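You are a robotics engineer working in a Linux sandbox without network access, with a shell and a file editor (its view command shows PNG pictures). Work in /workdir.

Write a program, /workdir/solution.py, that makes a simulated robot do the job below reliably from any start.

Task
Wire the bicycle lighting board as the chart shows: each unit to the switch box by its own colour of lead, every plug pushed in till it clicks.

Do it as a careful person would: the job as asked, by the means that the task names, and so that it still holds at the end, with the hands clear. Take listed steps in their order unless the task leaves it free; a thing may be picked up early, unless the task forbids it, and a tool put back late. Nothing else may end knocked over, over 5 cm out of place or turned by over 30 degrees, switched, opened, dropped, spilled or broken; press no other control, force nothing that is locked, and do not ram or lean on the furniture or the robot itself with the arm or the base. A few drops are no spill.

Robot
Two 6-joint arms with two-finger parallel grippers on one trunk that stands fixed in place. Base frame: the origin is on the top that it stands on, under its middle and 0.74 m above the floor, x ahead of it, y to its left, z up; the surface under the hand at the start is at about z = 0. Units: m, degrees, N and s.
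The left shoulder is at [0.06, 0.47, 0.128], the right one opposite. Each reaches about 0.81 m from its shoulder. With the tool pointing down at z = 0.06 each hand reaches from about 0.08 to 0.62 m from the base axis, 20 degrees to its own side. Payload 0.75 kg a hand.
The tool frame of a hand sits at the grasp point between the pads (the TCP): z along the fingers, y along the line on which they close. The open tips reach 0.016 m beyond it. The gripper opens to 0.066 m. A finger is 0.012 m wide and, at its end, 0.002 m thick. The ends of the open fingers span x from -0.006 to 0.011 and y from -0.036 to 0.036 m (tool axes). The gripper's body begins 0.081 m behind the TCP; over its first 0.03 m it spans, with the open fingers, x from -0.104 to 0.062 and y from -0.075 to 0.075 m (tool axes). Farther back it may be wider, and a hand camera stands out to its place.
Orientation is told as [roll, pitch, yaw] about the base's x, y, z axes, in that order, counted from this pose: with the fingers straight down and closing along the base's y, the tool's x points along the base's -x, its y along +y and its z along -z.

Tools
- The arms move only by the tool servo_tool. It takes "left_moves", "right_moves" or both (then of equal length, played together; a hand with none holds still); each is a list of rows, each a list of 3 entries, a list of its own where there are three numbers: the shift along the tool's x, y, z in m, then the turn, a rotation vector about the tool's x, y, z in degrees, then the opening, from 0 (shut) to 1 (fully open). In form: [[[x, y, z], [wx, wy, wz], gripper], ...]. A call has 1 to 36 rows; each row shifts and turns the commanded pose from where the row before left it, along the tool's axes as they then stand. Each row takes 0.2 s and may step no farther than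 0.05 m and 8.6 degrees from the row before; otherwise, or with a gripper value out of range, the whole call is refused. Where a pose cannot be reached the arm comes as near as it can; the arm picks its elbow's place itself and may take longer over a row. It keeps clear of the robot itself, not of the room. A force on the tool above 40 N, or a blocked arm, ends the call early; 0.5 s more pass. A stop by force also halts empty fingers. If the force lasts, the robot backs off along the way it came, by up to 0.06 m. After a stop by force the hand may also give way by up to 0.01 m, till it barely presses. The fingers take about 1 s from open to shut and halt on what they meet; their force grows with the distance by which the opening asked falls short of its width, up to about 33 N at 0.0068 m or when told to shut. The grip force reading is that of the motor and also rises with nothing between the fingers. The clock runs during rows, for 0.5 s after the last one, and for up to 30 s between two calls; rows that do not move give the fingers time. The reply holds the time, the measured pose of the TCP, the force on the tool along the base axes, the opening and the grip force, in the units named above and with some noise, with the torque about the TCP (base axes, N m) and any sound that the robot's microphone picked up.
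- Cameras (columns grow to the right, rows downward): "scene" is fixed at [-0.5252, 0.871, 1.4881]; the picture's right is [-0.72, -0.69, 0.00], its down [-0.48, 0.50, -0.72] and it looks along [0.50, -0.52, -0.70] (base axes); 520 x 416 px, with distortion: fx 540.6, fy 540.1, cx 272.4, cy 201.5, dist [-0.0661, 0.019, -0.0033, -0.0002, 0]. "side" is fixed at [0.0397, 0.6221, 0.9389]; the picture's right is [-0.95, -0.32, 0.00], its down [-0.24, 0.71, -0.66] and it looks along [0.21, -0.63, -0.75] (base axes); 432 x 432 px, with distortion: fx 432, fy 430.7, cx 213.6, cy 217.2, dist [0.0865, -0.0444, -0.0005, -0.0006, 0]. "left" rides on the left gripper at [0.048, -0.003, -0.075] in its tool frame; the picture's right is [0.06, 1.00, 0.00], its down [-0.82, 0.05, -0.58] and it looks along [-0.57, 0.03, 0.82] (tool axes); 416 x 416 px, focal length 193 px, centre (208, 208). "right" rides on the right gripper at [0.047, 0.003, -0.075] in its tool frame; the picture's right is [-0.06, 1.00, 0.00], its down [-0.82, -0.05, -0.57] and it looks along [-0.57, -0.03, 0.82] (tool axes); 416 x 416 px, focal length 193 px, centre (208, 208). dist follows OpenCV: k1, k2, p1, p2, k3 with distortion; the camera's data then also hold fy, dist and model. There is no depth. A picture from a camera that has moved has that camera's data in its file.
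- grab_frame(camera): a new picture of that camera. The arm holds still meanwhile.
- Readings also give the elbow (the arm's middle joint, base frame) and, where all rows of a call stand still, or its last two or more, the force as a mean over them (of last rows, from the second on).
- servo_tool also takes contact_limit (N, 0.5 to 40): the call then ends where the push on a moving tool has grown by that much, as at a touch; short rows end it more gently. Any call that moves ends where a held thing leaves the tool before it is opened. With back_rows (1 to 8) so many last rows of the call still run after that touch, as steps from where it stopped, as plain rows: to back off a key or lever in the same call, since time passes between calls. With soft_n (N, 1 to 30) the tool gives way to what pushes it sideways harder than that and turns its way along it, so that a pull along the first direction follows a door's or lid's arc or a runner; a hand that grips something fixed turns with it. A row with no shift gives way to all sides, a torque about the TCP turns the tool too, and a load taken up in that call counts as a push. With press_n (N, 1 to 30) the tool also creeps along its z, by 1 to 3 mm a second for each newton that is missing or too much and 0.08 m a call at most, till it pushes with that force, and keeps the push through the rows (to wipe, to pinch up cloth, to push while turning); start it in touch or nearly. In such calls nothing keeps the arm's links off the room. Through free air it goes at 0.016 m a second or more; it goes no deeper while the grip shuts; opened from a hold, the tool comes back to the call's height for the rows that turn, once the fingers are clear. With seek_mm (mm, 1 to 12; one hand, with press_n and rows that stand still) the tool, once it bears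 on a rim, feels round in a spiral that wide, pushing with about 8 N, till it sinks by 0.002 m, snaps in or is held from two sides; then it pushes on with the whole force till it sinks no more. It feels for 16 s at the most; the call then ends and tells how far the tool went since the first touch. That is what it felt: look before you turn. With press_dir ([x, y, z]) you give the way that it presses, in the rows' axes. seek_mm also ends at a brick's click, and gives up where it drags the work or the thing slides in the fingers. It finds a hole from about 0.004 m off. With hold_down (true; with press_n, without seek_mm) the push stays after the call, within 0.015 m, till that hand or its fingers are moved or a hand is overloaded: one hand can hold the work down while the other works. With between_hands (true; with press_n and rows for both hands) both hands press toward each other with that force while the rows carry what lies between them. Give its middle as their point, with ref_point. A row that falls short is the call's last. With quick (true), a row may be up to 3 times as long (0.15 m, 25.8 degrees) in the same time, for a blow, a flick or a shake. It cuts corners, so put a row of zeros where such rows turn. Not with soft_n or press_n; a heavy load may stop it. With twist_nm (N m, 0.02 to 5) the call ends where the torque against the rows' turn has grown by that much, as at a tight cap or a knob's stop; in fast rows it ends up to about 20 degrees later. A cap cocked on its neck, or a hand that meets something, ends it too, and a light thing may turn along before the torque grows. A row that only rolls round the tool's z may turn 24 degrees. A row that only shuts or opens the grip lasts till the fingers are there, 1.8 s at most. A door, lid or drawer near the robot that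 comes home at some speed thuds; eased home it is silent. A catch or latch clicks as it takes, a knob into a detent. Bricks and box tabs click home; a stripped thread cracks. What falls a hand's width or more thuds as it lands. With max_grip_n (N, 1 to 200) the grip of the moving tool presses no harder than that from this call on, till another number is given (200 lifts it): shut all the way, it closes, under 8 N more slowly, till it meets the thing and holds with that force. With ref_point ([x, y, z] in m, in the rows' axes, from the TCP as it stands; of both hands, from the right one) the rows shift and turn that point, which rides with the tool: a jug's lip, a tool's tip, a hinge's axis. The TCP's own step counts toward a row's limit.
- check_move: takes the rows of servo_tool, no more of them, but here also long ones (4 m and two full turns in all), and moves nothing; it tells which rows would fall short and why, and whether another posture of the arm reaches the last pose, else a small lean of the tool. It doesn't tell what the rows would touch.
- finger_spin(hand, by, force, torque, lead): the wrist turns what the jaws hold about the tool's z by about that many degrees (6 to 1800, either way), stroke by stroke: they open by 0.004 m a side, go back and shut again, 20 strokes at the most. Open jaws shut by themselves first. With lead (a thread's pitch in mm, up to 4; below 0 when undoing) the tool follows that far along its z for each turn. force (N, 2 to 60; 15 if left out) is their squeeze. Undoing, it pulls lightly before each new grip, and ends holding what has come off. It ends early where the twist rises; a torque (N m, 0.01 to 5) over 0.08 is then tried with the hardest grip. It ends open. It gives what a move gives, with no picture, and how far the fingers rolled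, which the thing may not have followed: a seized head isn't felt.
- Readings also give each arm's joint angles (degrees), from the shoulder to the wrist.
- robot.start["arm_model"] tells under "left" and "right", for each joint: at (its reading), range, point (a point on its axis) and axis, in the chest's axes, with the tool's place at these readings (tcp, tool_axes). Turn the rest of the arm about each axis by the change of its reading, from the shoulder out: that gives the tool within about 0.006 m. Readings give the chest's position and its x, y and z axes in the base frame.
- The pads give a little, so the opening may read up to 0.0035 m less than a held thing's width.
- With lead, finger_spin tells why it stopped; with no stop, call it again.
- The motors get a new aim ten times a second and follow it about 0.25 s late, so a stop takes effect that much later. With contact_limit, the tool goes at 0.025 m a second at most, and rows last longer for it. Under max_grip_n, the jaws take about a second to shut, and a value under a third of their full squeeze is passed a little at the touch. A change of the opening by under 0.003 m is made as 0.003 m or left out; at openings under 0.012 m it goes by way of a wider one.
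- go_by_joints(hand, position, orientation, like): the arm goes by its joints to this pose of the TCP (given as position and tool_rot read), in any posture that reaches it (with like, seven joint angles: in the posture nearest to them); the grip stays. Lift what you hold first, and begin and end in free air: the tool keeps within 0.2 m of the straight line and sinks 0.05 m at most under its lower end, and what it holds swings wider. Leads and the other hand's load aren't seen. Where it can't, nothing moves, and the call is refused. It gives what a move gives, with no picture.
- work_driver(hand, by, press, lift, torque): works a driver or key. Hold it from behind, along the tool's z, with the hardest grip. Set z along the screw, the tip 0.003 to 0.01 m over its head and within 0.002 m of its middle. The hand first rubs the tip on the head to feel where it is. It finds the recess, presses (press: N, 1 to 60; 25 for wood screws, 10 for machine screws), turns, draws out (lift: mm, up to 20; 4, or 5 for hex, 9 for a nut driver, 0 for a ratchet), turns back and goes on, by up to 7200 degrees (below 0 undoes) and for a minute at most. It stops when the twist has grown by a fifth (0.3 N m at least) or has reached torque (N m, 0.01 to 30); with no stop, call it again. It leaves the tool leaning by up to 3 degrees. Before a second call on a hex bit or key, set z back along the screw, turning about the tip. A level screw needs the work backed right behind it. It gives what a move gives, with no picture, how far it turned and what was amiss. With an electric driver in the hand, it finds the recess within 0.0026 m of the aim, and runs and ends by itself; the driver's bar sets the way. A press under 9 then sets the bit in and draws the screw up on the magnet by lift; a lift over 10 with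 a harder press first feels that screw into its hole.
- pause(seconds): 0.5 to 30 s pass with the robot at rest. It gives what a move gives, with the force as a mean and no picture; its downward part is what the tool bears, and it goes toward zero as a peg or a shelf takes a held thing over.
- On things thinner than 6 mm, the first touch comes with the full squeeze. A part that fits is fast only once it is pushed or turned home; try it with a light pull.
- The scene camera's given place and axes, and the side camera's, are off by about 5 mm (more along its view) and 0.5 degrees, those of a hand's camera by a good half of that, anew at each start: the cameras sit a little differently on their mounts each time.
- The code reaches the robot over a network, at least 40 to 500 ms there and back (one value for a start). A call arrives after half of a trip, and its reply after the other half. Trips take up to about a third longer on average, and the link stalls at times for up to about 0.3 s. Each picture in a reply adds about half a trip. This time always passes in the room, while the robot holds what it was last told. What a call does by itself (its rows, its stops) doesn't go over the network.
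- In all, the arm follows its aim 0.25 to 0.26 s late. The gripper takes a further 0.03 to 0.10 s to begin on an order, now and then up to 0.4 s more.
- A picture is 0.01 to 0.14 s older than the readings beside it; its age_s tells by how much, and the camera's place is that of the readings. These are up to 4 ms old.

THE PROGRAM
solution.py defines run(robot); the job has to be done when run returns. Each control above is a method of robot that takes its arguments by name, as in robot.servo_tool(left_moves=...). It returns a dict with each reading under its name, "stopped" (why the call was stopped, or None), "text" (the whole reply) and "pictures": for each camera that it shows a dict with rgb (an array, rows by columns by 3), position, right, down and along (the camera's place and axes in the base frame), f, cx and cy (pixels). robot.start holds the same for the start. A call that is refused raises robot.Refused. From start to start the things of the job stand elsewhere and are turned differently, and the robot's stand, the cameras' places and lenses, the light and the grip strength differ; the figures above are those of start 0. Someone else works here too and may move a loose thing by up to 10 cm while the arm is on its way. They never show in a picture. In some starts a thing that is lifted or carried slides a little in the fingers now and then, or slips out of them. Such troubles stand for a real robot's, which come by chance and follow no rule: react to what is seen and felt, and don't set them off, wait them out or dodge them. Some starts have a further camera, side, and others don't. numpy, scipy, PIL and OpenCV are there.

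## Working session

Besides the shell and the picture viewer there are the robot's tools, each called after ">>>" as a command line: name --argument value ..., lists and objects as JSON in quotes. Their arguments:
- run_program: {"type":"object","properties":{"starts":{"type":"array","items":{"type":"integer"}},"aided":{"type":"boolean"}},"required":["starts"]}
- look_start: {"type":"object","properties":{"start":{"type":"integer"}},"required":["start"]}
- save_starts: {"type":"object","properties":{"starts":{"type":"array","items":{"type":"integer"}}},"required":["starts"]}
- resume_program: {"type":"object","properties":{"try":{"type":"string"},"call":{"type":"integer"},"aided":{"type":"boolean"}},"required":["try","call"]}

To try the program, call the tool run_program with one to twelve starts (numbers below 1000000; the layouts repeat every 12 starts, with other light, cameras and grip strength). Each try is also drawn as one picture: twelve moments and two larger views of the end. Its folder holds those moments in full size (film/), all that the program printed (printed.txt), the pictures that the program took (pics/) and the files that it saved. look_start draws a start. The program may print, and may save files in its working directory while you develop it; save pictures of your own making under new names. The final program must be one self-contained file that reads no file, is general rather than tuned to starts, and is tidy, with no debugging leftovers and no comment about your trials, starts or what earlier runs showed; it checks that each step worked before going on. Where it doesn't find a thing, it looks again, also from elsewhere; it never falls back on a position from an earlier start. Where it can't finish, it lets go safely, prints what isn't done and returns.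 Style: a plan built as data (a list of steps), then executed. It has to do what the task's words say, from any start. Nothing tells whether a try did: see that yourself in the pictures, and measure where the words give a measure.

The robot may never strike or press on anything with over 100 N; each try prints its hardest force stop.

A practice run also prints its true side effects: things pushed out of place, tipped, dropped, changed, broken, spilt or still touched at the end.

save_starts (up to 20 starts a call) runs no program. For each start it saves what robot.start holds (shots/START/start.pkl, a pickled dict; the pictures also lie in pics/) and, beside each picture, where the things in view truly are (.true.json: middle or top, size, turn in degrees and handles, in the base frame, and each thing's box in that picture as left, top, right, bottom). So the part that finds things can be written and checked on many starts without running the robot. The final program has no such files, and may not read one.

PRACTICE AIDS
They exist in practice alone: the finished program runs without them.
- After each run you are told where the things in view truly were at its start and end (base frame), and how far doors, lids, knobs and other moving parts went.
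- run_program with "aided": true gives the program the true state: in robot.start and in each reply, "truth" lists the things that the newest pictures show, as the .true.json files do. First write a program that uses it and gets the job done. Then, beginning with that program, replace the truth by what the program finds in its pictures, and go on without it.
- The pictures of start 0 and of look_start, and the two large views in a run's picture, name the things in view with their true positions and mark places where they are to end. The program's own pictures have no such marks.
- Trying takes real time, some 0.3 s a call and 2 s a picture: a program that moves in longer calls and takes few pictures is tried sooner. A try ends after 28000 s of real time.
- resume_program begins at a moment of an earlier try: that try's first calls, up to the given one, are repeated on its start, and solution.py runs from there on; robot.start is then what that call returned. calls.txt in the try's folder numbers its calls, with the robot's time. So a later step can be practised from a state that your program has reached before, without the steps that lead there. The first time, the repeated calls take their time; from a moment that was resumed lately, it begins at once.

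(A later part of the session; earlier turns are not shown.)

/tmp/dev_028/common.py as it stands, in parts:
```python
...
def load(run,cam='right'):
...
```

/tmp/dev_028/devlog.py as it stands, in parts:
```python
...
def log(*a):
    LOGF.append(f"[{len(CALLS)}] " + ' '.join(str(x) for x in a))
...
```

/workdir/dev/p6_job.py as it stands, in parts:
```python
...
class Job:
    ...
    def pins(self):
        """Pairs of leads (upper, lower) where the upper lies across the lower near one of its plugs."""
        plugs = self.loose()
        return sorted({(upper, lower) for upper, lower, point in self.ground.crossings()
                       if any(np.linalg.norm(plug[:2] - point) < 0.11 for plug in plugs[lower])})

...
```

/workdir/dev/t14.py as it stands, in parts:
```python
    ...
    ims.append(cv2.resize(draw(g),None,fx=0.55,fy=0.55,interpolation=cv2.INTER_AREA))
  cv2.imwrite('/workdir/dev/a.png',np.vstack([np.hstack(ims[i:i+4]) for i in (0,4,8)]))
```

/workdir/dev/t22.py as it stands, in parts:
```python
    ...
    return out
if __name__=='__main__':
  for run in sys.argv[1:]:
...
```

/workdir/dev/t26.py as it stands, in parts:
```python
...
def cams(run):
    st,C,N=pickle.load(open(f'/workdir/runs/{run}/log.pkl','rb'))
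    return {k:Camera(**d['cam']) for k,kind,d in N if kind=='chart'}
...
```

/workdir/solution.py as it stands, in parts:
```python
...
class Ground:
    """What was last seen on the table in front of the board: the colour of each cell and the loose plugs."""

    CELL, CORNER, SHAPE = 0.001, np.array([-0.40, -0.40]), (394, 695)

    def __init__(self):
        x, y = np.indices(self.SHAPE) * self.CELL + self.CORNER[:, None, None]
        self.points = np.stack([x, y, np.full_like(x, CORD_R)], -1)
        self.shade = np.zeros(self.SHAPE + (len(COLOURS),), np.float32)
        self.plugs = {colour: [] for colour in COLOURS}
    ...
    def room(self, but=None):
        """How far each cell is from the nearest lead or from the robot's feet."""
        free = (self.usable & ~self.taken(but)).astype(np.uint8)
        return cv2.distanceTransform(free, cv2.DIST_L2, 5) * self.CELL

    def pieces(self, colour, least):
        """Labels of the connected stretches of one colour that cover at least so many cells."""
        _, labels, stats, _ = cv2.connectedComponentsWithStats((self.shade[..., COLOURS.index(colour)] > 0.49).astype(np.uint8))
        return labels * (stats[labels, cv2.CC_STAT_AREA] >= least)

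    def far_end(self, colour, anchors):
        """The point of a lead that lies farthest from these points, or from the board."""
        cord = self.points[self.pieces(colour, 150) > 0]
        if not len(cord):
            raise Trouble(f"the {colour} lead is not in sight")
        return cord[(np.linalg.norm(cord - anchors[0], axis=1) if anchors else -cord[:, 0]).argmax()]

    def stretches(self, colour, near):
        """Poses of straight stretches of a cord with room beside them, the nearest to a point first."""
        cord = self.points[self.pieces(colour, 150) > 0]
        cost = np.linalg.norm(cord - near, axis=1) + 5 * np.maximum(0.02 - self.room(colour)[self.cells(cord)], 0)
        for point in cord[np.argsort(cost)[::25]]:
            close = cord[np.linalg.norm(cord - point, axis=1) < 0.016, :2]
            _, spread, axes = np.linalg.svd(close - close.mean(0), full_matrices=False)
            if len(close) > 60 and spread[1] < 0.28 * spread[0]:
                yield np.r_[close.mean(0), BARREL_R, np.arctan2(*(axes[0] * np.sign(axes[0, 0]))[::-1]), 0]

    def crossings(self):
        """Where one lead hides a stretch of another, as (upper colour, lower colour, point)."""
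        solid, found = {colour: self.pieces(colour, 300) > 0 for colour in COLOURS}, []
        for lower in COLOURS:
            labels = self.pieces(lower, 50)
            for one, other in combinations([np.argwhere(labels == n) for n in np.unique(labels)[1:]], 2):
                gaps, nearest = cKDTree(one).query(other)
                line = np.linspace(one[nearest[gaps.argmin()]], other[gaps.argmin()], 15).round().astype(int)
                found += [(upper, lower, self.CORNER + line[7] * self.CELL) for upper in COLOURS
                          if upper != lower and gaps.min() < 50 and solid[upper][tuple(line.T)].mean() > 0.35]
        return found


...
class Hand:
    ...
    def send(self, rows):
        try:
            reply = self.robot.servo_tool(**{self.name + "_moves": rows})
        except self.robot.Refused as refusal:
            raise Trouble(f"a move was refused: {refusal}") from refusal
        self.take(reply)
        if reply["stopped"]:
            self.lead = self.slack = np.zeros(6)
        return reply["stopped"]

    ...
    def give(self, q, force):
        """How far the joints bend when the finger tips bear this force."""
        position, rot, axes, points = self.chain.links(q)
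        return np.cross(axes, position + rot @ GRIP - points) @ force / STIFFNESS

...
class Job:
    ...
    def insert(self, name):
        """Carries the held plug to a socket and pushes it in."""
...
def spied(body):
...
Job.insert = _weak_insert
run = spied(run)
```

```bash
cd /workdir; python3 dev/summ.py '029_*' | cut -c1-330; cat runs/029_*/printed.txt
```

```text
029_start123 blareyebluwh snaps 11 11! 19/14 17 19 25/24 25!/24 19/14 11! 17 17 17 11! 19 25/24 25!/24 15 | hand max x 4.8 rise 6.2 min score 0.29 [(4.5,0.72),(4.0,0.74),(4.5,0.72)] [(-1.5,0.0),(-3.5,0.01),(0.5,0.0)] [(-2.0,0.0),(-1.5,0.0),(-4.0,0.0)] [(5.5,0.63),(6.0,0.62),(5.5,0.61)] [(5.5,0.71),(5.5,0.67),(5.0,0.71)]
     126 PRESS DYNAMO 0.0045000000000000005 0.0058
     310 TROUBLE injected deafness BATTERY
     340 stopped in row 3 (right hand): the arm was blocked; the commanded pose is now the mea
     352 PRESS BATTERY 0.0 0.0056
     377 heard: pop
     385 TROUBLE no plug is in BATTERY
     575 PRESS HEAD 0.0055 0.0053
     724 PRESS TAIL LAMP 0.0055 0.005
     767 TROUBLE injected deafness HORN
     811 PRESS HORN -0.0005 0.0045
029_start124 blareyebluwh snaps 10 11! 19/25 15 19 25/28 22!/23 11! 19 17 17 11! 19/13 25/24 25!/24 15 | hand max x 2.3 rise 5.5 min score 0.18 [(5.0,0.71),(4.5,0.74),(5.5,0.69)] [(4.5,0.63),(4.5,0.62),(5.0,0.61)] [(4.0,0.7),(4.0,0.67),(4.0,0.7)]
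     127 PRESS DYNAMO 0.005000000000000001 0.0055
     290 TROUBLE injected deafness BATTERY
     324 stopped in row 3 (right hand): the arm was blocked; the commanded pose is now the mea
     336 PRESS BATTERY 0.0 0.0053
     359 stopped in row 4 (right hand): the arm was blocked; the commanded pose is now the mea
     451 PRESS HEAD 0.0045000000000000005 0.0053
     604 PRESS TAIL LAMP 0.004 0.0046
     649 TROUBLE injected deafness HORN
     693 PRESS HORN -0.0005 0.0054
```

View /workdir/runs/029_start123/film.png

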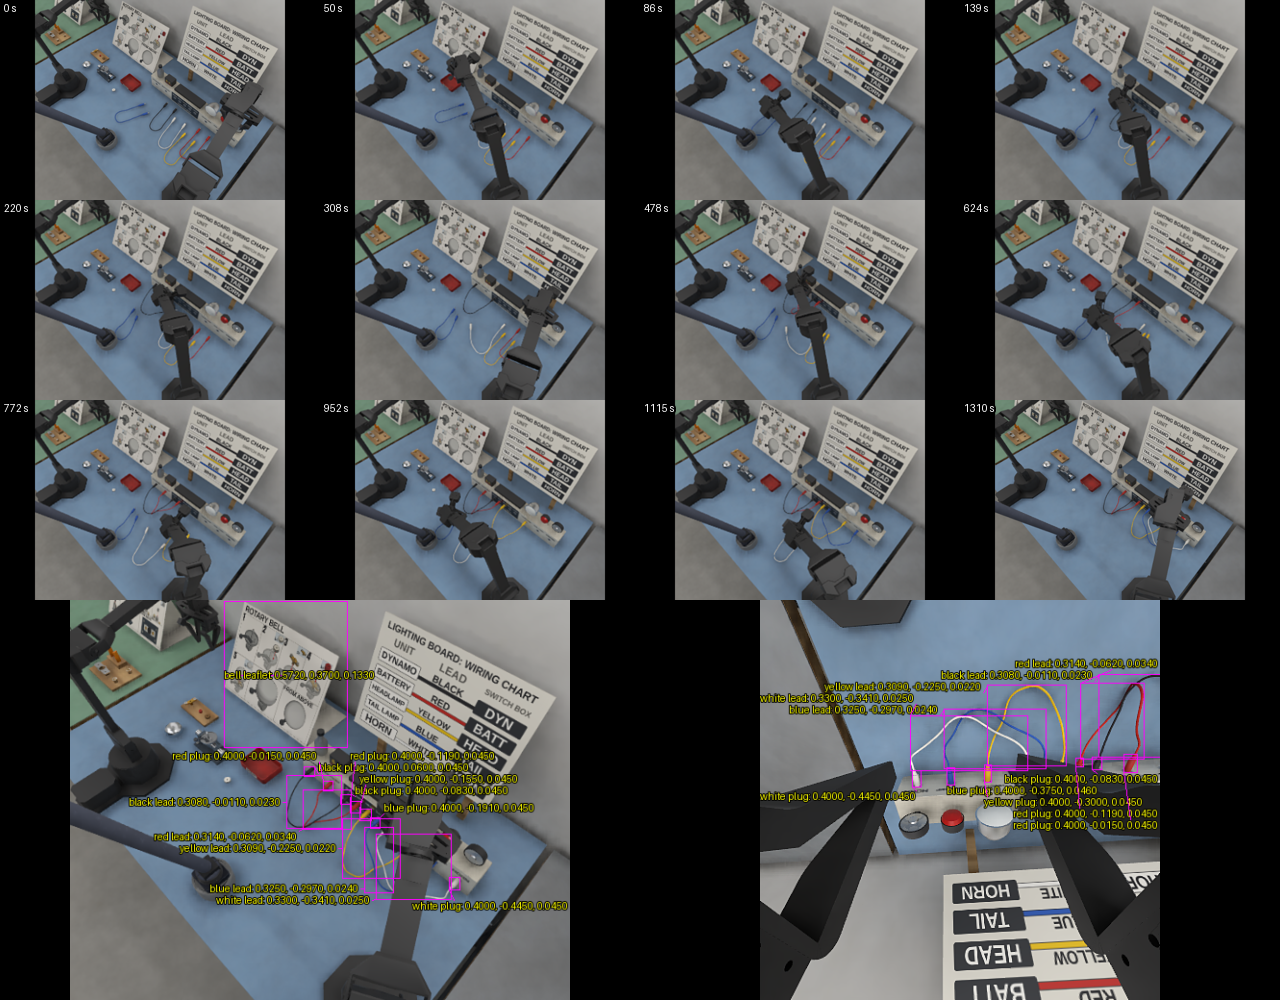

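```bash
cd /workdir; python3 - <<'E'
import pickle,numpy as np
start,C,N=pickle.load(open('runs/029_start123/log.pkl','rb'))
for k in list(range(337,343))+list(range(350,354))+list(range(372,380)):
    n,kw,r=C[k]
    t=[l for l in r['text'].split('\n') if l and not l.startswith(('time_s','left','right','chest'))]
    tr=[e.get('centre') for e in r.get('truth',[]) if e['name']=='red plug' and e['centre'][1]>-0.08]
    rows=kw.get('right_moves',[])
    print(k+1,r.get('right_position'),r.get('right_wrist_force'),r.get('right_grip_width'),(np.sum([x[0] for x in rows],0)*1e3).round(1) if rows else '',np.sum([x[1] for x in rows],0).round(1) if rows else '',[x[:60] for x in t],tr)
E
```

```text
338 [0.3935, -0.0138, 0.059] [-13.5, 9.8, -1.8] 0.0106 [ 1.6 -0.3  3. ] [ 0.1  0.1 -0. ] [] [[0.4, -0.015, 0.046]]
339 [0.3936, -0.0139, 0.0591] [-25.5, -8.2, -3.5] 0.0106 [-4.4 -6.8 10.7] [1.  0.1 0.5] [] [[0.4, -0.015, 0.046]]
340 [0.3936, -0.0138, 0.0587] [3.3, 6.1, 2.4] 0.0106 [-4.9 -6.4 10.2] [1.  0.1 0.5] ['stops so far: 1', 'stopped in row 3 (right hand): the arm was blocked; the comm'] [[0.4, -0.015, 0.046]]
341 [0.3936, -0.0138, 0.0586] [2.5, 5.3, 1.8] 0.0106 [0. 0. 0.] [0. 0. 0.] ['stops so far: 1'] [[0.4, -0.015, 0.046]]
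342 [0.3935, -0.0137, 0.0586] [2.3, 4.1, 0.4] 0.0206 [0. 0. 0.] [0 0 0] ['stops so far: 1'] [[0.4, -0.015, 0.045]]
343 [0.3802, -0.0139, 0.0914] [0.8, 1.4, -5.0] 0.0206 [ -2.9   1.7 -48.3] [-0.7 -0.3  0.2] ['stops so far: 1'] [[0.4, -0.015, 0.045]]
351 [0.3784, -0.0146, 0.0493] [-3.9, -7.3, 1.3] 0.0211 [-2.   0.8  4. ] [-0.5 -0.4 -0.2] ['stops so far: 1'] [[0.4, -0.015, 0.045]]
352 [0.3788, -0.0135, 0.0495] [-1.4, 0.4, 3.0] 0.0056 [0. 0. 0.] [0 0 0] ['stops so far: 1'] [[0.4, -0.015, 0.045]]
353 [0.3788, -0.0136, 0.0497] [-6.3, -9.3, -0.8] 0.0056 [-4.4 -1.4 -0.6] [0.2 0.2 0.3] ['stops so far: 1'] [[0.4, -0.015, 0.045]]
354 [0.3788, -0.0135, 0.0498] [-8.9, -11.5, -0.6] 0.0056 [-6.8 -3.5  1.5] [ 0.3 -0.5  0.6] ['stops so far: 1'] [[0.4, -0.015, 0.045]]
373 [0.379, -0.0129, 0.0529] [-17.5, 1.7, -7.7] 0.0057 [ 3.2 -1.7  4.6] [ 0.3  0.2 -0.2] ['stops so far: 1'] [[0.4, -0.014, 0.047]]
374 [0.3791, -0.0129, 0.053] [-16.5, 4.5, -3.4] 0.0057 [ 3.2 -0.9  5.5] [ 0.4  0.3 -0.2] ['stops so far: 1'] [[0.4, -0.014, 0.047]]
375 [0.379, -0.0123, 0.0516] [-17.9, 6.8, 1.7] 0.0057 [-4.9 -6.6  9.3] [0.9 0.  0.6] ['stops so far: 1'] [[0.4, -0.014, 0.047]]
376 [0.379, -0.0124, 0.0509] [-2.5, -1.5, 2.9] 0.0057 [-5.4 -6.5  8.2] [ 0.9 -0.   0.5] ['stops so far: 1'] [[0.399, -0.014, 0.046]]
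377 [0.3041, 0.0261, 0.0478] [-4.5, -10.3, -2.3] 0.0054 [ 74.4  42.7 -26. ] [-3.1  3.5 -5.9] ['heard: pop', 'stops so far: 1'] [[0.325, 0.027, 0.044]]
378 [0.3109, 0.0233, 0.0482] [-1.9, -2.2, 1.1] 0.0215 [0. 0. 0.] [0 0 0] ['stops so far: 1'] [[0.326, 0.017, 0.01]]
379 [0.2236, 0.052, 0.0832] [0.1, 1.7, -4.6] 0.0215 [ 69.1  41.  -72.3] [-3.3  2.9 -5.8] ['stops so far: 1'] [[0.326, 0.017, 0.01]]
380 [0.3947, -0.0111, 0.2025] [-4.3, -4.7, -0.5] 0.066 [-185.1  -57.2  -80.2] [-14.7   7.9  15.1] ['stops so far: 1'] [[0.326, 0.017, 0.01]]
```

```bash
cd /workdir; cat > dev/replay.py <<'E'
# usage: replay.py PROGRAM RUN : feeds a run's recorded replies to a program and compares its calls
import sys,pickle,numpy as np,re,os
class Done(Exception): pass
class Fake:
    class Refused(Exception): pass
    def __init__(s,start,C): s.start,s.C,s.k,s.worst=start,C,0,0.0
    def __getattr__(s,n):
        def f(**kw):
            if s.k>=len(s.C): raise Done('ran past the end')
            m,want,r=s.C[s.k]
            if m!=n or want.keys()!=kw.keys(): raise Done(f'call {s.k+1}: {n} for {m}')
            if n=='servo_tool':
                a,b=(np.array([[*x[0],*np.radians(x[1]),x[2]] for x in list(d.values())[0]]) for d in (kw,want))
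                if a.shape!=b.shape: raise Done(f'call {s.k+1}: rows {a.shape} for {b.shape}')
                s.worst=max(s.worst,abs(a-b).max())
                if abs(a-b).max()>2e-4: raise Done(f'call {s.k+1}: rows differ by {abs(a-b).max()}')
            s.k+=1
            return r
        return f
def load(src):
    src=src.replace('run = spied(run)','')
    g={'log':lambda *a:None,'note':lambda *a,**k:None}
    exec(compile(src,'prog','exec'),g)
    return g
def replay(g,run):
    start,C=pickle.load(open(f'/workdir/runs/{run}/log.pkl','rb'))[:2]
    f=Fake(start,C)
    try: g['run'](f); end='ended'
    except Done as e: end=str(e)
    print(run,end,f.k,'of',len(C),'worst',f.worst,flush=True)
if __name__=='__main__':
    for run in sys.argv[2:]:
        replay(load(open(sys.argv[1] if sys.argv[1]!='-' else f'/workdir/runs/{run}/solution.py').read()),run)
E
cat > dev/t28.py <<'E'
import sys; sys.path.insert(0,'/workdir/dev')
from replay import *
for run in sys.argv[1:]:
    g=load(open(f'/workdir/runs/{run}/solution.py').read())
    H=g['Hand']; mv=H.move; rows=[]
    def move(self,*p,**k):
        r=mv(self,*p,**k)
        if k.get('push') is not None:
            want=np.degrees(self.give(self.q,k['push']))[0]
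            rows.append((self.robot.k,want,np.degrees(self.lead[0]),np.degrees(self.give(self.q,-self.force))[0],bool(r)))
        return r
    H.move=move
    replay(g,run)
    R=np.array(rows)
    ok=R[R[:,4]==0]
    print('lead-felt: sd',np.std(ok[:,2]-ok[:,3]).round(2),'odd',ok[abs(ok[:,2]-ok[:,3])>1.2].round(1).tolist())
    print('big',R[abs(R[:,1])>7.05].round(2).tolist())
E
time (python3 dev/t28.py 029_start123 & python3 dev/t28.py 029_start124; wait)
```

```text
029_start124 ended 768 of 768 worst 0.0
lead-felt: sd 0.43 odd [[149.0, -7.0, -7.2, -5.9, 0.0], [151.0, -7.0, -7.1, -5.6, 0.0], [153.0, -6.2, -6.4, -4.9, 0.0], [270.0, -4.9, -4.4, -3.1, 0.0], [305.0, -3.0, -3.1, -1.8, 0.0], [309.0, -5.6, -5.7, -4.4, 0.0], [318.0, -6.2, -6.1, -4.8, 0.0], [347.0, -6.3, -6.5, -5.2, 0.0], [352.0, -6.2, -6.4, -5.2, 0.0], [663.0, -2.7, -2.7, -1.5, 0.0]]
big [[323.0, -7.24, -7.14, -6.99, 0.0], [324.0, -8.23, 0.0, -0.64, 1.0], [359.0, -7.25, 0.0, -0.18, 1.0]]
029_start123 ended 886 of 886 worst 0.0
lead-felt: sd 0.83 odd [[170.0, -1.9, -2.2, -0.9, 0.0], [283.0, -2.3, -2.5, -1.3, 0.0], [288.0, -4.8, -5.0, -3.7, 0.0], [289.0, -4.8, -4.7, -3.2, 0.0], [322.0, -3.6, -3.7, -2.4, 0.0], [368.0, -6.2, -6.3, -4.9, 0.0], [376.0, -8.2, -8.3, -0.5, 0.0], [377.0, 0.0, -7.9, 0.2, 0.0], [455.0, -4.9, -5.1, -3.8, 0.0], [456.0, -5.5, -5.8, -4.3, 0.0], [457.0, -6.2, -6.4, -5.1, 0.0], [459.0, -6.2, -6.4, -5.0, 0.0], [461.0, -6.2, -6.5, -5.2, 0.0]]
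big [[339.0, -7.19, -7.3, -6.35, 0.0], [340.0, -8.17, 0.0, -0.4, 1.0], [375.0, -7.21, -7.34, -7.44, 0.0], [376.0, -8.19, -8.3, -0.47, 0.0]]
real	1m6.537s
user	1m54.788s
sys	0m2.365s
```

```bash
cd /workdir; for d in runs/02[2-9]_*; do [ -f $d/log.txt ] && echo -n "$(basename $d | sed 's/_start/:/') $(grep ' chart ' $d/log.txt | sed -E 's/.*chart \[([^]]*)\].*/\1/' | awk '{m=0;for(i=1;i<=NF;i++) if($i>m)m=$i; printf "%s ",m}') $(grep ' face ' $d/log.txt | awk '{printf "%s/%.2f ", $(NF-1), $NF}')| "; done; echo; cat runs/02[2-9]_*/log.txt | grep ' chart ' | sed -E "s/.*\(/(/" | sort | uniq -c
```

```text
022:102 0.15  10/0.05 | 022:103 0.22  10/0.05 | 022:105 0.16  10/0.05 | 022:108 0.19  10/0.05 | 022:109 0.24  10/0.06 | 022:110 0.18  10/0.05 | 023:110 0.18  10/0.05 | 023:111 0.2  10/0.06 | 023:112 0.09  10/0.05 | 023:113 0.17  10/0.06 | 024:24  | 025:10808 0.16  9/0.08 | 025:1200 0.17  10/0.05 | 025:12009 0.16  10/0.08 | 025:13210 0.1  10/0.07 | 025:14411 0.19  10/0.10 | 025:2401 0.2  10/0.05 | 025:3602 0.15  10/0.04 | 025:4803 0.22  10/0.06 | 025:6004 0.16  10/0.05 | 025:7205 0.15  10/0.06 | 025:8406 0.09  10/0.06 | 025:9607 0.17  10/0.05 | 026:110 0.2  10/0.04 | 026:120 0.17  10/0.13 | 026:121 0.2  10/0.05 | 026:126 0.14  10/0.04 | 026:127 0.18  10/0.09 | 026:129 0.14  10/0.07 | 026:130 0.15  9/0.05 | 026:131 0.2  9/0.08 | 027:126 0.17  10/0.04 | 027:129 0.13  10/0.05 | 028:124 0.18  10/0.04 | 028:126 0.15  10/0.05 | 028:129 0.14  10/0.04 | 029:123 0.17  10/0.05 | 029:124 0.15  10/0.04 | 
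     37 ('black', 'red', 'yellow', 'blue', 'white')
```

```bash
cd /workdir; cat > dev/p1_geom.py <<'E'
"""Wires the bicycle lighting board with the right arm, guided by the camera on that hand.

The arm and its camera are first calibrated on the board's face, and the colours of the leads are read from the chart.
The table is then mapped from above, and a plan is drawn up: for each lead, move aside what is in its way, then push its
two plugs in till they click. When a step goes wrong, the hand is emptied, the table is mapped again and the rest is
planned anew.

Lengths are in metres and angles in radians, unless a name or a comment says otherwise.
"""

from collections import Counter
from itertools import combinations, permutations

import cv2
import numpy as np
from scipy.ndimage import maximum_filter1d
from scipy.spatial import cKDTree
from scipy.spatial.transform import Rotation

# ---------------------------------------------------------------------------------------------------------------------
# The shapes of the things
# ---------------------------------------------------------------------------------------------------------------------

# Board frame: origin on the table under the middle socket, x into the board's face, y to the left, z up.
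AHEAD, LEFT, UP = np.eye(3)
SOCKETS = {"DYNAMO": 0.215, "BATTERY": 0.140, "DYN": 0.072, "BATT": 0.036, "HEAD": 0.0, "TAIL": -0.036,
           "HORN": -0.072, "HEADLAMP": -0.145, "TAIL LAMP": -0.220, "HORN UNIT": -0.290}
SOCKET_Z, RING_R, HOLE_R = 0.045, 0.0085, 0.0033
PANEL_Y, PANEL_Z = 0.095, (0.0082, 0.0842)
# Boxes (low corner, high corner) round the board, its units and the chart behind it.
OBSTACLES = np.array([[[0, -0.329, 0], [0.08, 0.259, 0.089]], [[0, -0.32, 0], [0.06, -0.195, 0.15]],
                      [[0, -0.18, 0], [0.07, -0.11, 0.165]], [[0, -0.09, 0], [0.07, 0.09, 0.11]],
                      [[0, 0.11, 0], [0.07, 0.17, 0.13]], [[0.015, 0.195, 0], [0.05, 0.235, 0.175]],
                      [[0.13, -0.4, 0], [0.3, 0.4, 0.5]]])

# A plug is a barrel with a pin before it and a neck behind it. Its pose is the barrel's middle, its yaw and its rise.
BARREL_R, BARREL_HALF, PLUG_HALF, PIN_LENGTH = 0.006, 0.013, 0.023, 0.010
HALF_TURN = np.array([0, 0, 0, np.pi, 0])
# SPAN is how far one end of a cord may be taken from the other before it drags that one along.
CORD_R, CORD_LENGTH, SPAN = 0.002, 0.37, 0.285


class Trouble(Exception):
    """A step did not work out."""


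def socket_point(name):
    return np.array([0, SOCKETS[name], SOCKET_Z])


def axis_of(plugs):
    """Unit vectors along plugs, toward their pins."""
    yaw, rise = plugs[..., 3], plugs[..., 4]
    return np.stack([np.cos(yaw) * np.cos(rise), np.sin(yaw) * np.cos(rise), np.sin(rise)], -1)


# ---------------------------------------------------------------------------------------------------------------------
# Geometry
# ---------------------------------------------------------------------------------------------------------------------

DOWN = np.diag([-1.0, 1.0, -1.0])
# The six joints that move, among the seven that the robot tells.
JOINTS = [0, 1, 3, 4, 5, 6]


def turn(vector):
    return cv2.Rodrigues(np.asarray(vector, float))[0]


def turn_of(matrix):
    return Rotation.from_matrix(matrix).as_rotvec()


def orthonormal(matrix):
    u, _, v = np.linalg.svd(matrix)
    return u @ v


def heading(yaw):
    return np.array([np.cos(yaw), np.sin(yaw), 0.0])


def wrap(angle):
    return (angle + np.pi) % (2 * np.pi) - np.pi


def apart(one, other):
    """The distance on the table between two points or plugs."""
    return np.linalg.norm(one[..., :2] - other[..., :2], axis=-1)


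def attitude(yaw, tilt, roll=0.0):
    """Tool axes that face along yaw, the fingers tilted forward from straight down, rolled about the facing."""
    return turn([0, 0, yaw]) @ turn([roll, 0, 0]) @ turn([0, -tilt, 0]) @ DOWN


def angles_of(rot):
    """The yaw, tilt and roll for which attitude gives these tool axes."""
    return np.array([np.arctan2(-rot[0, 1], rot[1, 1]), np.arctan2(-rot[2, 0], -rot[2, 2]), np.arcsin(rot[2, 1])])


def pose_of(x, y, z, yaw=0, tilt=0, roll=0):
    """A tool pose from its place and its angles in degrees."""
    return np.array([x, y, z], float), attitude(*np.radians([yaw, tilt, roll]))


class Chain:
    """Kinematics of one arm in the base frame."""

    def __init__(self, start, hand):
        model, chest = start["arm_model"][hand], np.array(start["chest position"])
        self.zero = np.radians(model["at"])[JOINTS]
        self.limits = np.radians(model["range"])[JOINTS]
        self.points = np.array(model["point"])[JOINTS] + chest
        self.axes = np.array(model["axis"])[JOINTS]
        self.axes /= np.linalg.norm(self.axes, axis=1, keepdims=True)
        self.tcp = np.array(model["tcp"]) + chest
        self.tool = orthonormal(np.array(model["tool_axes"]).T)

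    def links(self, q):
        """The tool's position and axes at these joint angles, and each joint's axis and a point on it."""
        rot, shift, axes, points = np.eye(3), np.zeros(3), [], []
        for axis, point, angle in zip(self.axes, self.points, q - self.zero):
            axes.append(rot @ axis)
            points.append(rot @ point + shift)
            step = turn(axis * angle)
            shift = shift + rot @ (point - step @ point)
            rot = rot @ step
        return rot @ self.tcp + shift, rot @ self.tool, np.array(axes), np.array(points)

    def forward(self, q):
        return self.links(q)[:2]

    def inverse(self, position, rot, q):
        """Joint angles near q for this pose, or None."""
        for _ in range(40):
            p, r, axes, points = self.links(q)
            error = np.r_[position - p, 0.2 * turn_of(rot @ r.T)]
            if np.abs(error).max() < 1e-6:
                return q
            jac = np.r_[np.cross(axes, p - points).T, 0.2 * axes.T]
            step = np.linalg.solve(jac.T @ jac + 1e-6 * np.eye(6), jac.T @ error)
            q = q + step * min(1.0, 0.4 / np.abs(step).max())
        return None


class Camera:
    """A pinhole camera with its picture; rot holds its right, down and viewing axes as columns."""

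    def __init__(self, rgb, position, rot, focal, centre):
        self.rgb, self.position, self.rot, self.focal, self.centre = rgb, position, rot, focal, centre

    @classmethod
    def of(cls, data):
        axes = orthonormal(np.stack([data["right"], data["down"], data["along"]], 1))
        return cls(data["rgb"], np.array(data["position"]), axes, data["f"], np.array([data["cx"], data["cy"]]) - 0.5)

    def within(self, origin, axes):
        """The same camera told in another frame."""
        return Camera(self.rgb, axes.T @ (self.position - origin), axes.T @ self.rot, self.focal, self.centre)

    def project(self, points):
        local = (points - self.position) @ self.rot
        depth = local[..., 2:]
        return np.where(depth > 0.01, local[..., :2] / np.maximum(depth, 0.01) * self.focal + self.centre, -1e4)

    def ray(self, pixels):
        flat = (np.asarray(pixels, float) - self.centre) / self.focal
        return np.concatenate([flat, np.ones_like(flat[..., :1])], -1) @ self.rot.T

    def on_table(self, pixels):
        ray = self.ray(pixels)
        return self.position - ray * (self.position[2] / ray[..., 2:])

    def sees(self, points, margin=2):
        pixels = self.project(points)
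        return ((pixels >= margin) & (pixels <= self.rgb.shape[0] - 1 - margin)).all(-1)

    def sample(self, image, points):
        """Bilinear values of an image at the places where an array of points shows."""
        pixels = self.project(points)
        grid = pixels.reshape(-1, pixels.shape[-2], 2).astype(np.float32)
        values = cv2.remap(image, grid[..., 0], grid[..., 1], cv2.INTER_LINEAR, borderMode=cv2.BORDER_REPLICATE)
        return values.reshape(pixels.shape[:-1] + image.shape[2:])

    def pixel_size(self, point):
        return ((point - self.position) @ self.rot[:, 2]) / self.focal

    def grey(self):
        return self.rgb.astype(np.float32).mean(-1)
E
cat > dev/p2_board.py <<'E'


# ---------------------------------------------------------------------------------------------------------------------
# Seeing the board and the chart
# ---------------------------------------------------------------------------------------------------------------------

# The chart leans behind the board. Each of its rows joins a unit to a socket of the switch box by a coloured bar.
CHART_ROWS = [("DYNAMO", "DYN"), ("BATTERY", "BATT"), ("HEADLAMP", "HEAD"), ("TAIL LAMP", "TAIL"),
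              ("HORN UNIT", "HORN")]
# The colours of the bars relative to the chart's paper.
INKS = {"black": (0.3, 0.3, 0.3), "red": (0.72, 0.32, 0.31), "yellow": (0.95, 0.85, 0.43), "blue": (0.3, 0.4, 0.6),
        "white": (0.88, 0.88, 0.88)}


def peak(scores):
    """Best value of a score map and its place (row, column) to a fraction of a cell."""
    at = np.array(np.unravel_index(scores.argmax(), scores.shape))
    place = at.astype(float)
    for axis, step in enumerate(np.eye(scores.ndim, dtype=int)):
        if 0 < at[axis] < scores.shape[axis] - 1:
            low, mid, high = (scores[tuple(at + k * step)] for k in (-1, 0, 1))
            place[axis] += 0.5 * (low - high) / min(low - 2 * mid + high, -1e-9)
    return float(scores.max()), place


def face_grid(ys, zs):
    y, z = np.meshgrid(ys, zs)
    return np.stack([np.zeros_like(y), y, z], -1)


def face_shade(points):
    """How bright the board's face is painted at these points."""
    y, z = points[..., 1], points[..., 2]
    shade = np.where((abs(y) < PANEL_Y) & (z > PANEL_Z[0]) & (z < PANEL_Z[1]), 0.28, 1.0)
    off = np.hypot(abs(y[..., None] - np.array(list(SOCKETS.values()))).min(-1), z - SOCKET_Z)
    return np.where(off < HOLE_R, 0.18, np.where(off < RING_R, 0.72, shade)).astype(np.float32)


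def search_face(camera):
    """The origin and yaw of the board's face at which its row of sockets fits a picture best."""
    cell, grey = 0.002, np.log(camera.grey() + 10)

    def detail(image):
        return cv2.GaussianBlur(image, (0, 0), 0.8) - cv2.GaussianBlur(image, (0, 0), 4.0)

    ys, zs = np.arange(-0.17, 0.1701, cell), np.arange(0.030, 0.0561, cell)
    model = detail(np.log(face_shade(face_grid(ys, np.arange(0.0, 0.087, cell)))))[15:15 + len(zs)]
    wide = face_grid(np.arange(-0.42, 0.42, cell), np.arange(-0.02, 0.106, cell))
    best = (-1.0, None, None)
    for yaw in np.radians(np.arange(-20, 21, 2)):
        rot = turn([0, 0, yaw])
        for ahead in np.arange(0.12, 0.42, 0.008):
            origin = np.r_[camera.position[:2], 0.0] + ahead * heading(yaw)
            face = detail(camera.sample(grey, wide @ rot.T + origin))
            score, at = peak(cv2.matchTemplate(face, model, cv2.TM_CCOEFF_NORMED))
            if score > best[0]:
                shift = wide[0, 0] + [0, at[1] * cell - ys[0], at[0] * cell - zs[0]]
                best = (score, origin + rot @ shift, yaw)
    return best[1:]


def find_ring(camera, grey, y, reach):
    """Pixel of the socket within reach of y on the face, or None."""
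    cell, half, centre = 0.0005, 24, np.array([0.0, y, SOCKET_Z])
    blur = camera.pixel_size(centre) / cell
    view = centre - camera.position
    slant = view[0] / np.linalg.norm(view)
    if not 0 < blur < 4.5 or slant < 0.4 or not camera.sees(centre, 8):
        return None
    span = int(reach / cell)
    steps = np.arange(-half - span, half + span + 1) * cell
    grid = face_grid(y + steps, SOCKET_Z + steps)
    model = cv2.GaussianBlur(face_shade(grid), (0, 0), 0.8 * blur, sigmaY=0.8 * blur / slant ** 0.5)
    score, at = peak(cv2.matchTemplate(camera.sample(grey, grid), model[span:-span, span:-span], cv2.TM_CCOEFF_NORMED))
    if score < 0.8 or min(at) < 1 or max(at) > 2 * span - 1:
        return None
    return camera.project(centre + [0, (at[1] - span) * cell, (at[0] - span) * cell])


def find_panel_edge(camera, grey, point, outward):
    """Pixel where the dark panel's edge crosses the line through point, or None."""
    if not 0 < camera.pixel_size(point) < 0.0016 or not camera.sees(point, 8):
        return None
    across, along = np.arange(-0.0045, 0.00451, 0.00025), np.linspace(-0.003, 0.003, 5)
    strips = camera.sample(grey, point + across[:, None] * outward + along[:, None, None] * np.cross(AHEAD, outward))
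    profile = strips.mean(0)
    dark, light = profile[:5].mean(), profile[-8:].max()
    if not 2.2 * dark < light < 6 * dark or strips.std(0).max() > 0.1 * (light - dark):
        return None
    rise = np.flatnonzero(profile > (dark + light) / 2)[0]
    if not 6 < rise < len(across) - 6:
        return None
    at = np.interp((dark + light) / 2, profile[rise - 1:rise + 1], across[rise - 1:rise + 1])
    return camera.project(point + at * outward)


def board_marks(camera, rough):
    """Marks of the face in a picture, as rows of: point on the face, pixel, and weighted way in which it counts."""
    grey, marks = camera.grey(), []
    for y in SOCKETS.values():
        pixel = find_ring(camera, grey, y, 0.014 if rough else 0.005)
        if pixel is not None:
            marks += [[0, y, SOCKET_Z, *pixel, 1, 0], [0, y, SOCKET_Z, *pixel, 0, 1]]
    for z, outward in () if rough else zip(PANEL_Z, (-UP, UP)):
        for point in (np.array([0, y, z]) for y in (-0.08, -0.055, 0.055, 0.08)):
            pixel = find_panel_edge(camera, grey, point, outward)
            if pixel is not None:
                du, dv = camera.project(point + 0.005 * LEFT) - camera.project(point)
                marks.append([*point, *pixel, *(0.6 * np.array([-dv, du]) / np.hypot(du, dv))])
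    return np.array(marks).reshape(-1, 7)


class Calibration:
    """Joint offsets, camera mount and board pose that best explain all pictures of the board from one hand."""

    # How far each unknown may be off: six joints, the camera's shift and turn, the board's place and turn.
    SPREAD = np.r_[np.radians([0.001, 0.7, 0.7, 3, 3, 2]), [0.003, 0.003, 0.004], np.radians([0.3] * 3),
                   0.1, 0.1, 0.004, np.radians([0.4, 0.4, 20])]

    def __init__(self, chain, mounted):
        self.chain, self.mounted = chain, mounted
        self.begin(np.zeros(3), 0.0)

    def begin(self, origin, yaw):
        """Starts afresh from a guess of the board's place."""
        self.prior = np.r_[np.zeros(12), origin[:2], 0, 0, 0, yaw]
        self.values, self.shots = self.prior.copy(), []

    def to_board(self, position, rot, values=None):
        values = self.values if values is None else values
        back = turn(values[15:]).T
        return back @ (position - values[12:15]), back @ rot

    def to_base(self, position, rot):
        forth = turn(self.values[15:])
        return forth @ position + self.values[12:15], forth @ rot

    def tool(self, q):
        """The true tool pose in the board frame at these joint readings."""
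        return self.to_board(*self.chain.forward(q + self.values[:6]))

    def joints(self, position, rot, near):
        """The joint readings at which the tool truly has this pose, or None."""
        q = self.chain.inverse(*self.to_base(position, rot), near + self.values[:6])
        return None if q is None else q - self.values[:6]

    def camera(self, q, rgb=None, values=None):
        """The true camera in the board frame at these joint readings."""
        values, mounted = self.values if values is None else values, self.mounted
        position, rot = self.chain.forward(q + values[:6])
        axes = rot @ mounted.rot
        position = position + rot @ mounted.position + axes @ values[6:9]
        return Camera(rgb, *self.to_board(position, axes @ turn(values[9:12]), values), mounted.focal, mounted.centre)

    def misses(self, values):
        """How many pixels each mark would lie from where it was seen."""
        misses = [(self.camera(q, None, values).project(marks[:, :3]) - marks[:, 3:5]) * marks[:, 5:]
                  for q, marks in self.shots]
        return np.concatenate(misses).sum(1)

    def sockets_seen(self):
        return len({y for _, marks in self.shots for _, y, z in marks[:, :3] if z == SOCKET_Z})

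    def fit(self, tolerances):
        """Robust least squares; returns the median miss in pixels."""
        for tolerance in tolerances:
            miss = self.misses(self.values)
            weight = 1 / (0.3 * np.sqrt(1 + (miss / tolerance) ** 2))
            changes = np.stack([self.misses(self.values + 1e-6 * unit) - miss for unit in np.eye(len(self.values))], 1)
            jac = changes * 1e6 * weight[:, None]
            slope = jac.T @ (miss * weight) + (self.values - self.prior) / self.SPREAD ** 2
            self.values -= np.linalg.solve(jac.T @ jac + np.diag(self.SPREAD ** -2), slope)
        return np.median(abs(self.misses(self.values)))

    def learn(self, q, camera):
        """Takes in what a picture shows of the board."""
        marks = board_marks(camera, rough=len(self.shots) < 4)
        if len(marks) >= 4:
            self.shots.append((q, marks))
            self.fit([8, 3, 1, 0.5] if len(self.shots) < 8 else [0.5])
            log('look', len(marks), np.degrees(self.values[1:6]).round(2), (self.values[6:9] * 1e3).round(1), self.values[12:15].round(4), np.degrees(self.values[15:]).round(2))


def chart_wiring(camera):
    """The two sockets for each colour of lead as the chart shows them, or None if its bars are not plain to see."""
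    y, z = np.meshgrid(np.arange(-0.10, 0.03, 0.002), np.arange(0.386, 0.17, -0.001))
    strip = camera.sample(camera.rgb.astype(np.float32), np.stack([0.085 + 0.3 * z, y, z], -1))
    lines, pitch = np.percentile(cv2.blur(strip, (1, 3)), 70, axis=1), 42
    lines /= maximum_filter1d(lines, pitch, axis=0) + 1
    bars = min((lines[first::pitch][:len(CHART_ROWS)] for first in range(pitch)), key=np.sum)
    gaps = {order: np.linalg.norm(bars - [INKS[colour] for colour in order], axis=1) for order in permutations(INKS)}
    colours = min(gaps, key=lambda order: gaps[order].sum())
    log('chart', gaps[colours].round(2), colours)
    return dict(zip(colours, CHART_ROWS)) if gaps[colours].max() < 0.38 else None
E
cat > dev/p3_plugs.py <<'E'


# ---------------------------------------------------------------------------------------------------------------------
# Seeing the leads
# ---------------------------------------------------------------------------------------------------------------------

# Colours relative to the table top beside them, with the range of shading in which each is met.
TINTS = {"black": ((0.37, 0.33, 0.31), 0.2, 1.25), "red": ((1.42, 0.45, 0.38), 0.55, 1.15),
         "yellow": ((1.84, 1.30, 0.37), 0.55, 1.15), "blue": ((0.39, 0.51, 0.79), 0.55, 1.25),
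         "white": ((1.95, 1.60, 1.36), 0.72, 1.25), "table": ((1.0, 1.0, 1.0), 0.66, 1.12)}
COLOURS = [name for name in TINTS if name != "table"]
# The open fingers show below this row of the hand camera's picture.
TIP_ROW = 155


def in_view(camera, points, margin):
    """Whether points show in the part of the picture that the fingers leave free."""
    return camera.sees(points, margin) & (camera.project(points)[..., 1] < TIP_ROW - margin)


def table_colour(camera, rgb):
    """The colour that the bare table would have at each pixel."""
    rows, columns = np.mgrid[:rgb.shape[0], :rgb.shape[1]]
    pixels = np.stack([columns, rows], -1)[:TIP_ROW:3, ::3].reshape(-1, 2)
    x, y, _ = camera.on_table(pixels).T
    bare = (camera.ray(pixels)[:, 2] < 0) & (abs(x + 0.185) < 0.175) & (abs(y + 0.03) < 0.33)
    pixels = pixels[bare] if bare.sum() > 200 else pixels

    def terms(u, v):
        u, v = 2 * u / rgb.shape[1] - 1, 2 * v / rgb.shape[0] - 0.4
        return np.stack([np.ones_like(u), u, v, u * u, u * v, v * v], -1)

    values, basis = np.log(rgb[pixels[:, 1], pixels[:, 0]] + 1), terms(*pixels.T)
    fitted = np.median(values, 0)
    for tolerance in (0.2, 0.12, 0.08, 0.06):
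        weight = 1 / (1 + (np.linalg.norm(values - fitted, axis=1, keepdims=True) / tolerance) ** 2) ** 2
        factors = np.linalg.solve(basis.T @ (basis * weight) + np.diag([0, 1, 1, 3, 3, 3]), basis.T @ (values * weight))
        fitted = basis @ factors
    return np.exp(np.clip(terms(columns, rows) @ factors, fitted.min(0), fitted.max(0))).astype(np.float32)


def colour_maps(camera):
    """For each lead colour and the table, how surely each pixel shows it (0.5 on its outline)."""
    rgb = cv2.GaussianBlur(camera.rgb.astype(np.float32), (0, 0), 0.6)
    ratio, gaps = rgb / table_colour(camera, rgb), []
    for tint, darkest, brightest in TINTS.values():
        tint = np.array(tint, np.float32)
        shade = np.clip(ratio @ tint / (tint @ tint), darkest, brightest)
        gaps.append(np.linalg.norm(ratio - shade[..., None] * tint, axis=-1) + 0.01)
    rivals = [np.min(gaps[:k] + gaps[k + 1:], 0) for k in range(len(gaps))]
    return {name: rival / (rival + gap) for name, gap, rival in zip(TINTS, gaps, rivals)}


def outline_samples(shoulder_weight):
    """Rows of: place along the plug, across it and up its rim, the outward way along and across, and weight."""
    rows = []
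    for side in (-1, 1):
        rows += [(s, side * BARREL_R, 0, 0, side, 1.0) for s in np.linspace(-0.011, 0.011, 6)]
        rows += [(s, side * r, 0, 0, side, 0.7) for s, r in ((-0.0175, 0.0034), (-0.0205, 0.0029))]
        rows += [(BARREL_HALF, side * w, np.sqrt(BARREL_R ** 2 - w ** 2), 1, 0, 1.6) for w in (0.0012, 0.003, 0.0043)]
        rows.append((-BARREL_HALF, side * 0.005, -0.0033, -1, 0.5 * side, shoulder_weight))
    return np.array(rows)


OUTLINE = outline_samples(1.0)
REAR_OUTLINE = outline_samples(2.5)[OUTLINE[:, 0] < 0]


def plug_fit(camera, sure, poses, samples=OUTLINE):
    """How well plugs at these poses fill their outlines in a colour map and stay within them; 1 is perfect."""
    centre, axis = poses[:, None, :3], axis_of(poses)[:, None]
    along, across, up, out_along, out_across, weight = samples.T[:, :, None]
    view = centre + along * axis - camera.position
    distance = np.linalg.norm(view, axis=-1, keepdims=True)
    side = np.cross(axis, view / distance)
    sine = np.maximum(np.linalg.norm(side, axis=-1, keepdims=True), 0.2)
    side /= sine
    rim = np.cross(axis, side) * np.sign((view * axis).sum(-1, keepdims=True))
    edge = centre + along * axis + across * side + up * rim
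    outward = (out_along * axis / sine + out_across * side) * np.clip(distance / camera.focal, 0.0006, 0.0014)
    inside = np.mean([camera.sample(sure, edge - k * outward) for k in (0.5, 1.2, 2.0)], 0)
    outside = np.mean([camera.sample(sure, edge + k * outward) for k in (0.5, 1.2, 2.0)], 0)
    return (inside - outside) @ weight[:, 0] / weight.sum()


def refine_plug(camera, sure, start, spread, rounds=7):
    """The pose near start at which a plug fits a colour map best, and its score; samples ever closer round the best."""
    random, best, spread = np.random.default_rng(0), np.array(start, float), np.array(spread, float)
    for _ in range(rounds):
        poses = best + random.normal(size=(150, len(best))) * spread
        poses[0] = best
        elite = poses[np.argsort(-plug_fit(camera, sure, poses))[:15]]
        best, spread = elite.mean(0), 0.25 * spread + 0.9 * elite.std(0)
    return best, float(plug_fit(camera, sure, best[None])[0])


def thick_spots(camera, sure):
    """Points in front of the board where something of one colour lies that is about as thick as a plug."""
    cell = 0.002
    x, y = np.meshgrid(np.arange(-0.40, -0.004, cell), np.arange(-0.40, 0.31, cell), indexing="ij")
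    points = np.stack([x, y, np.full_like(x, BARREL_R)], -1)
    shown = camera.sees(points, 4) & in_view(camera, points, 0)
    coloured = ((camera.sample(sure, points) > 0.5) & shown).astype(np.uint8)
    bulky = cv2.dilate(cv2.erode(coloured, np.ones((13, 13))), np.ones((21, 21)))
    blobs = cv2.GaussianBlur((coloured > bulky).astype(np.float32), (0, 0), 0.004 / cell)
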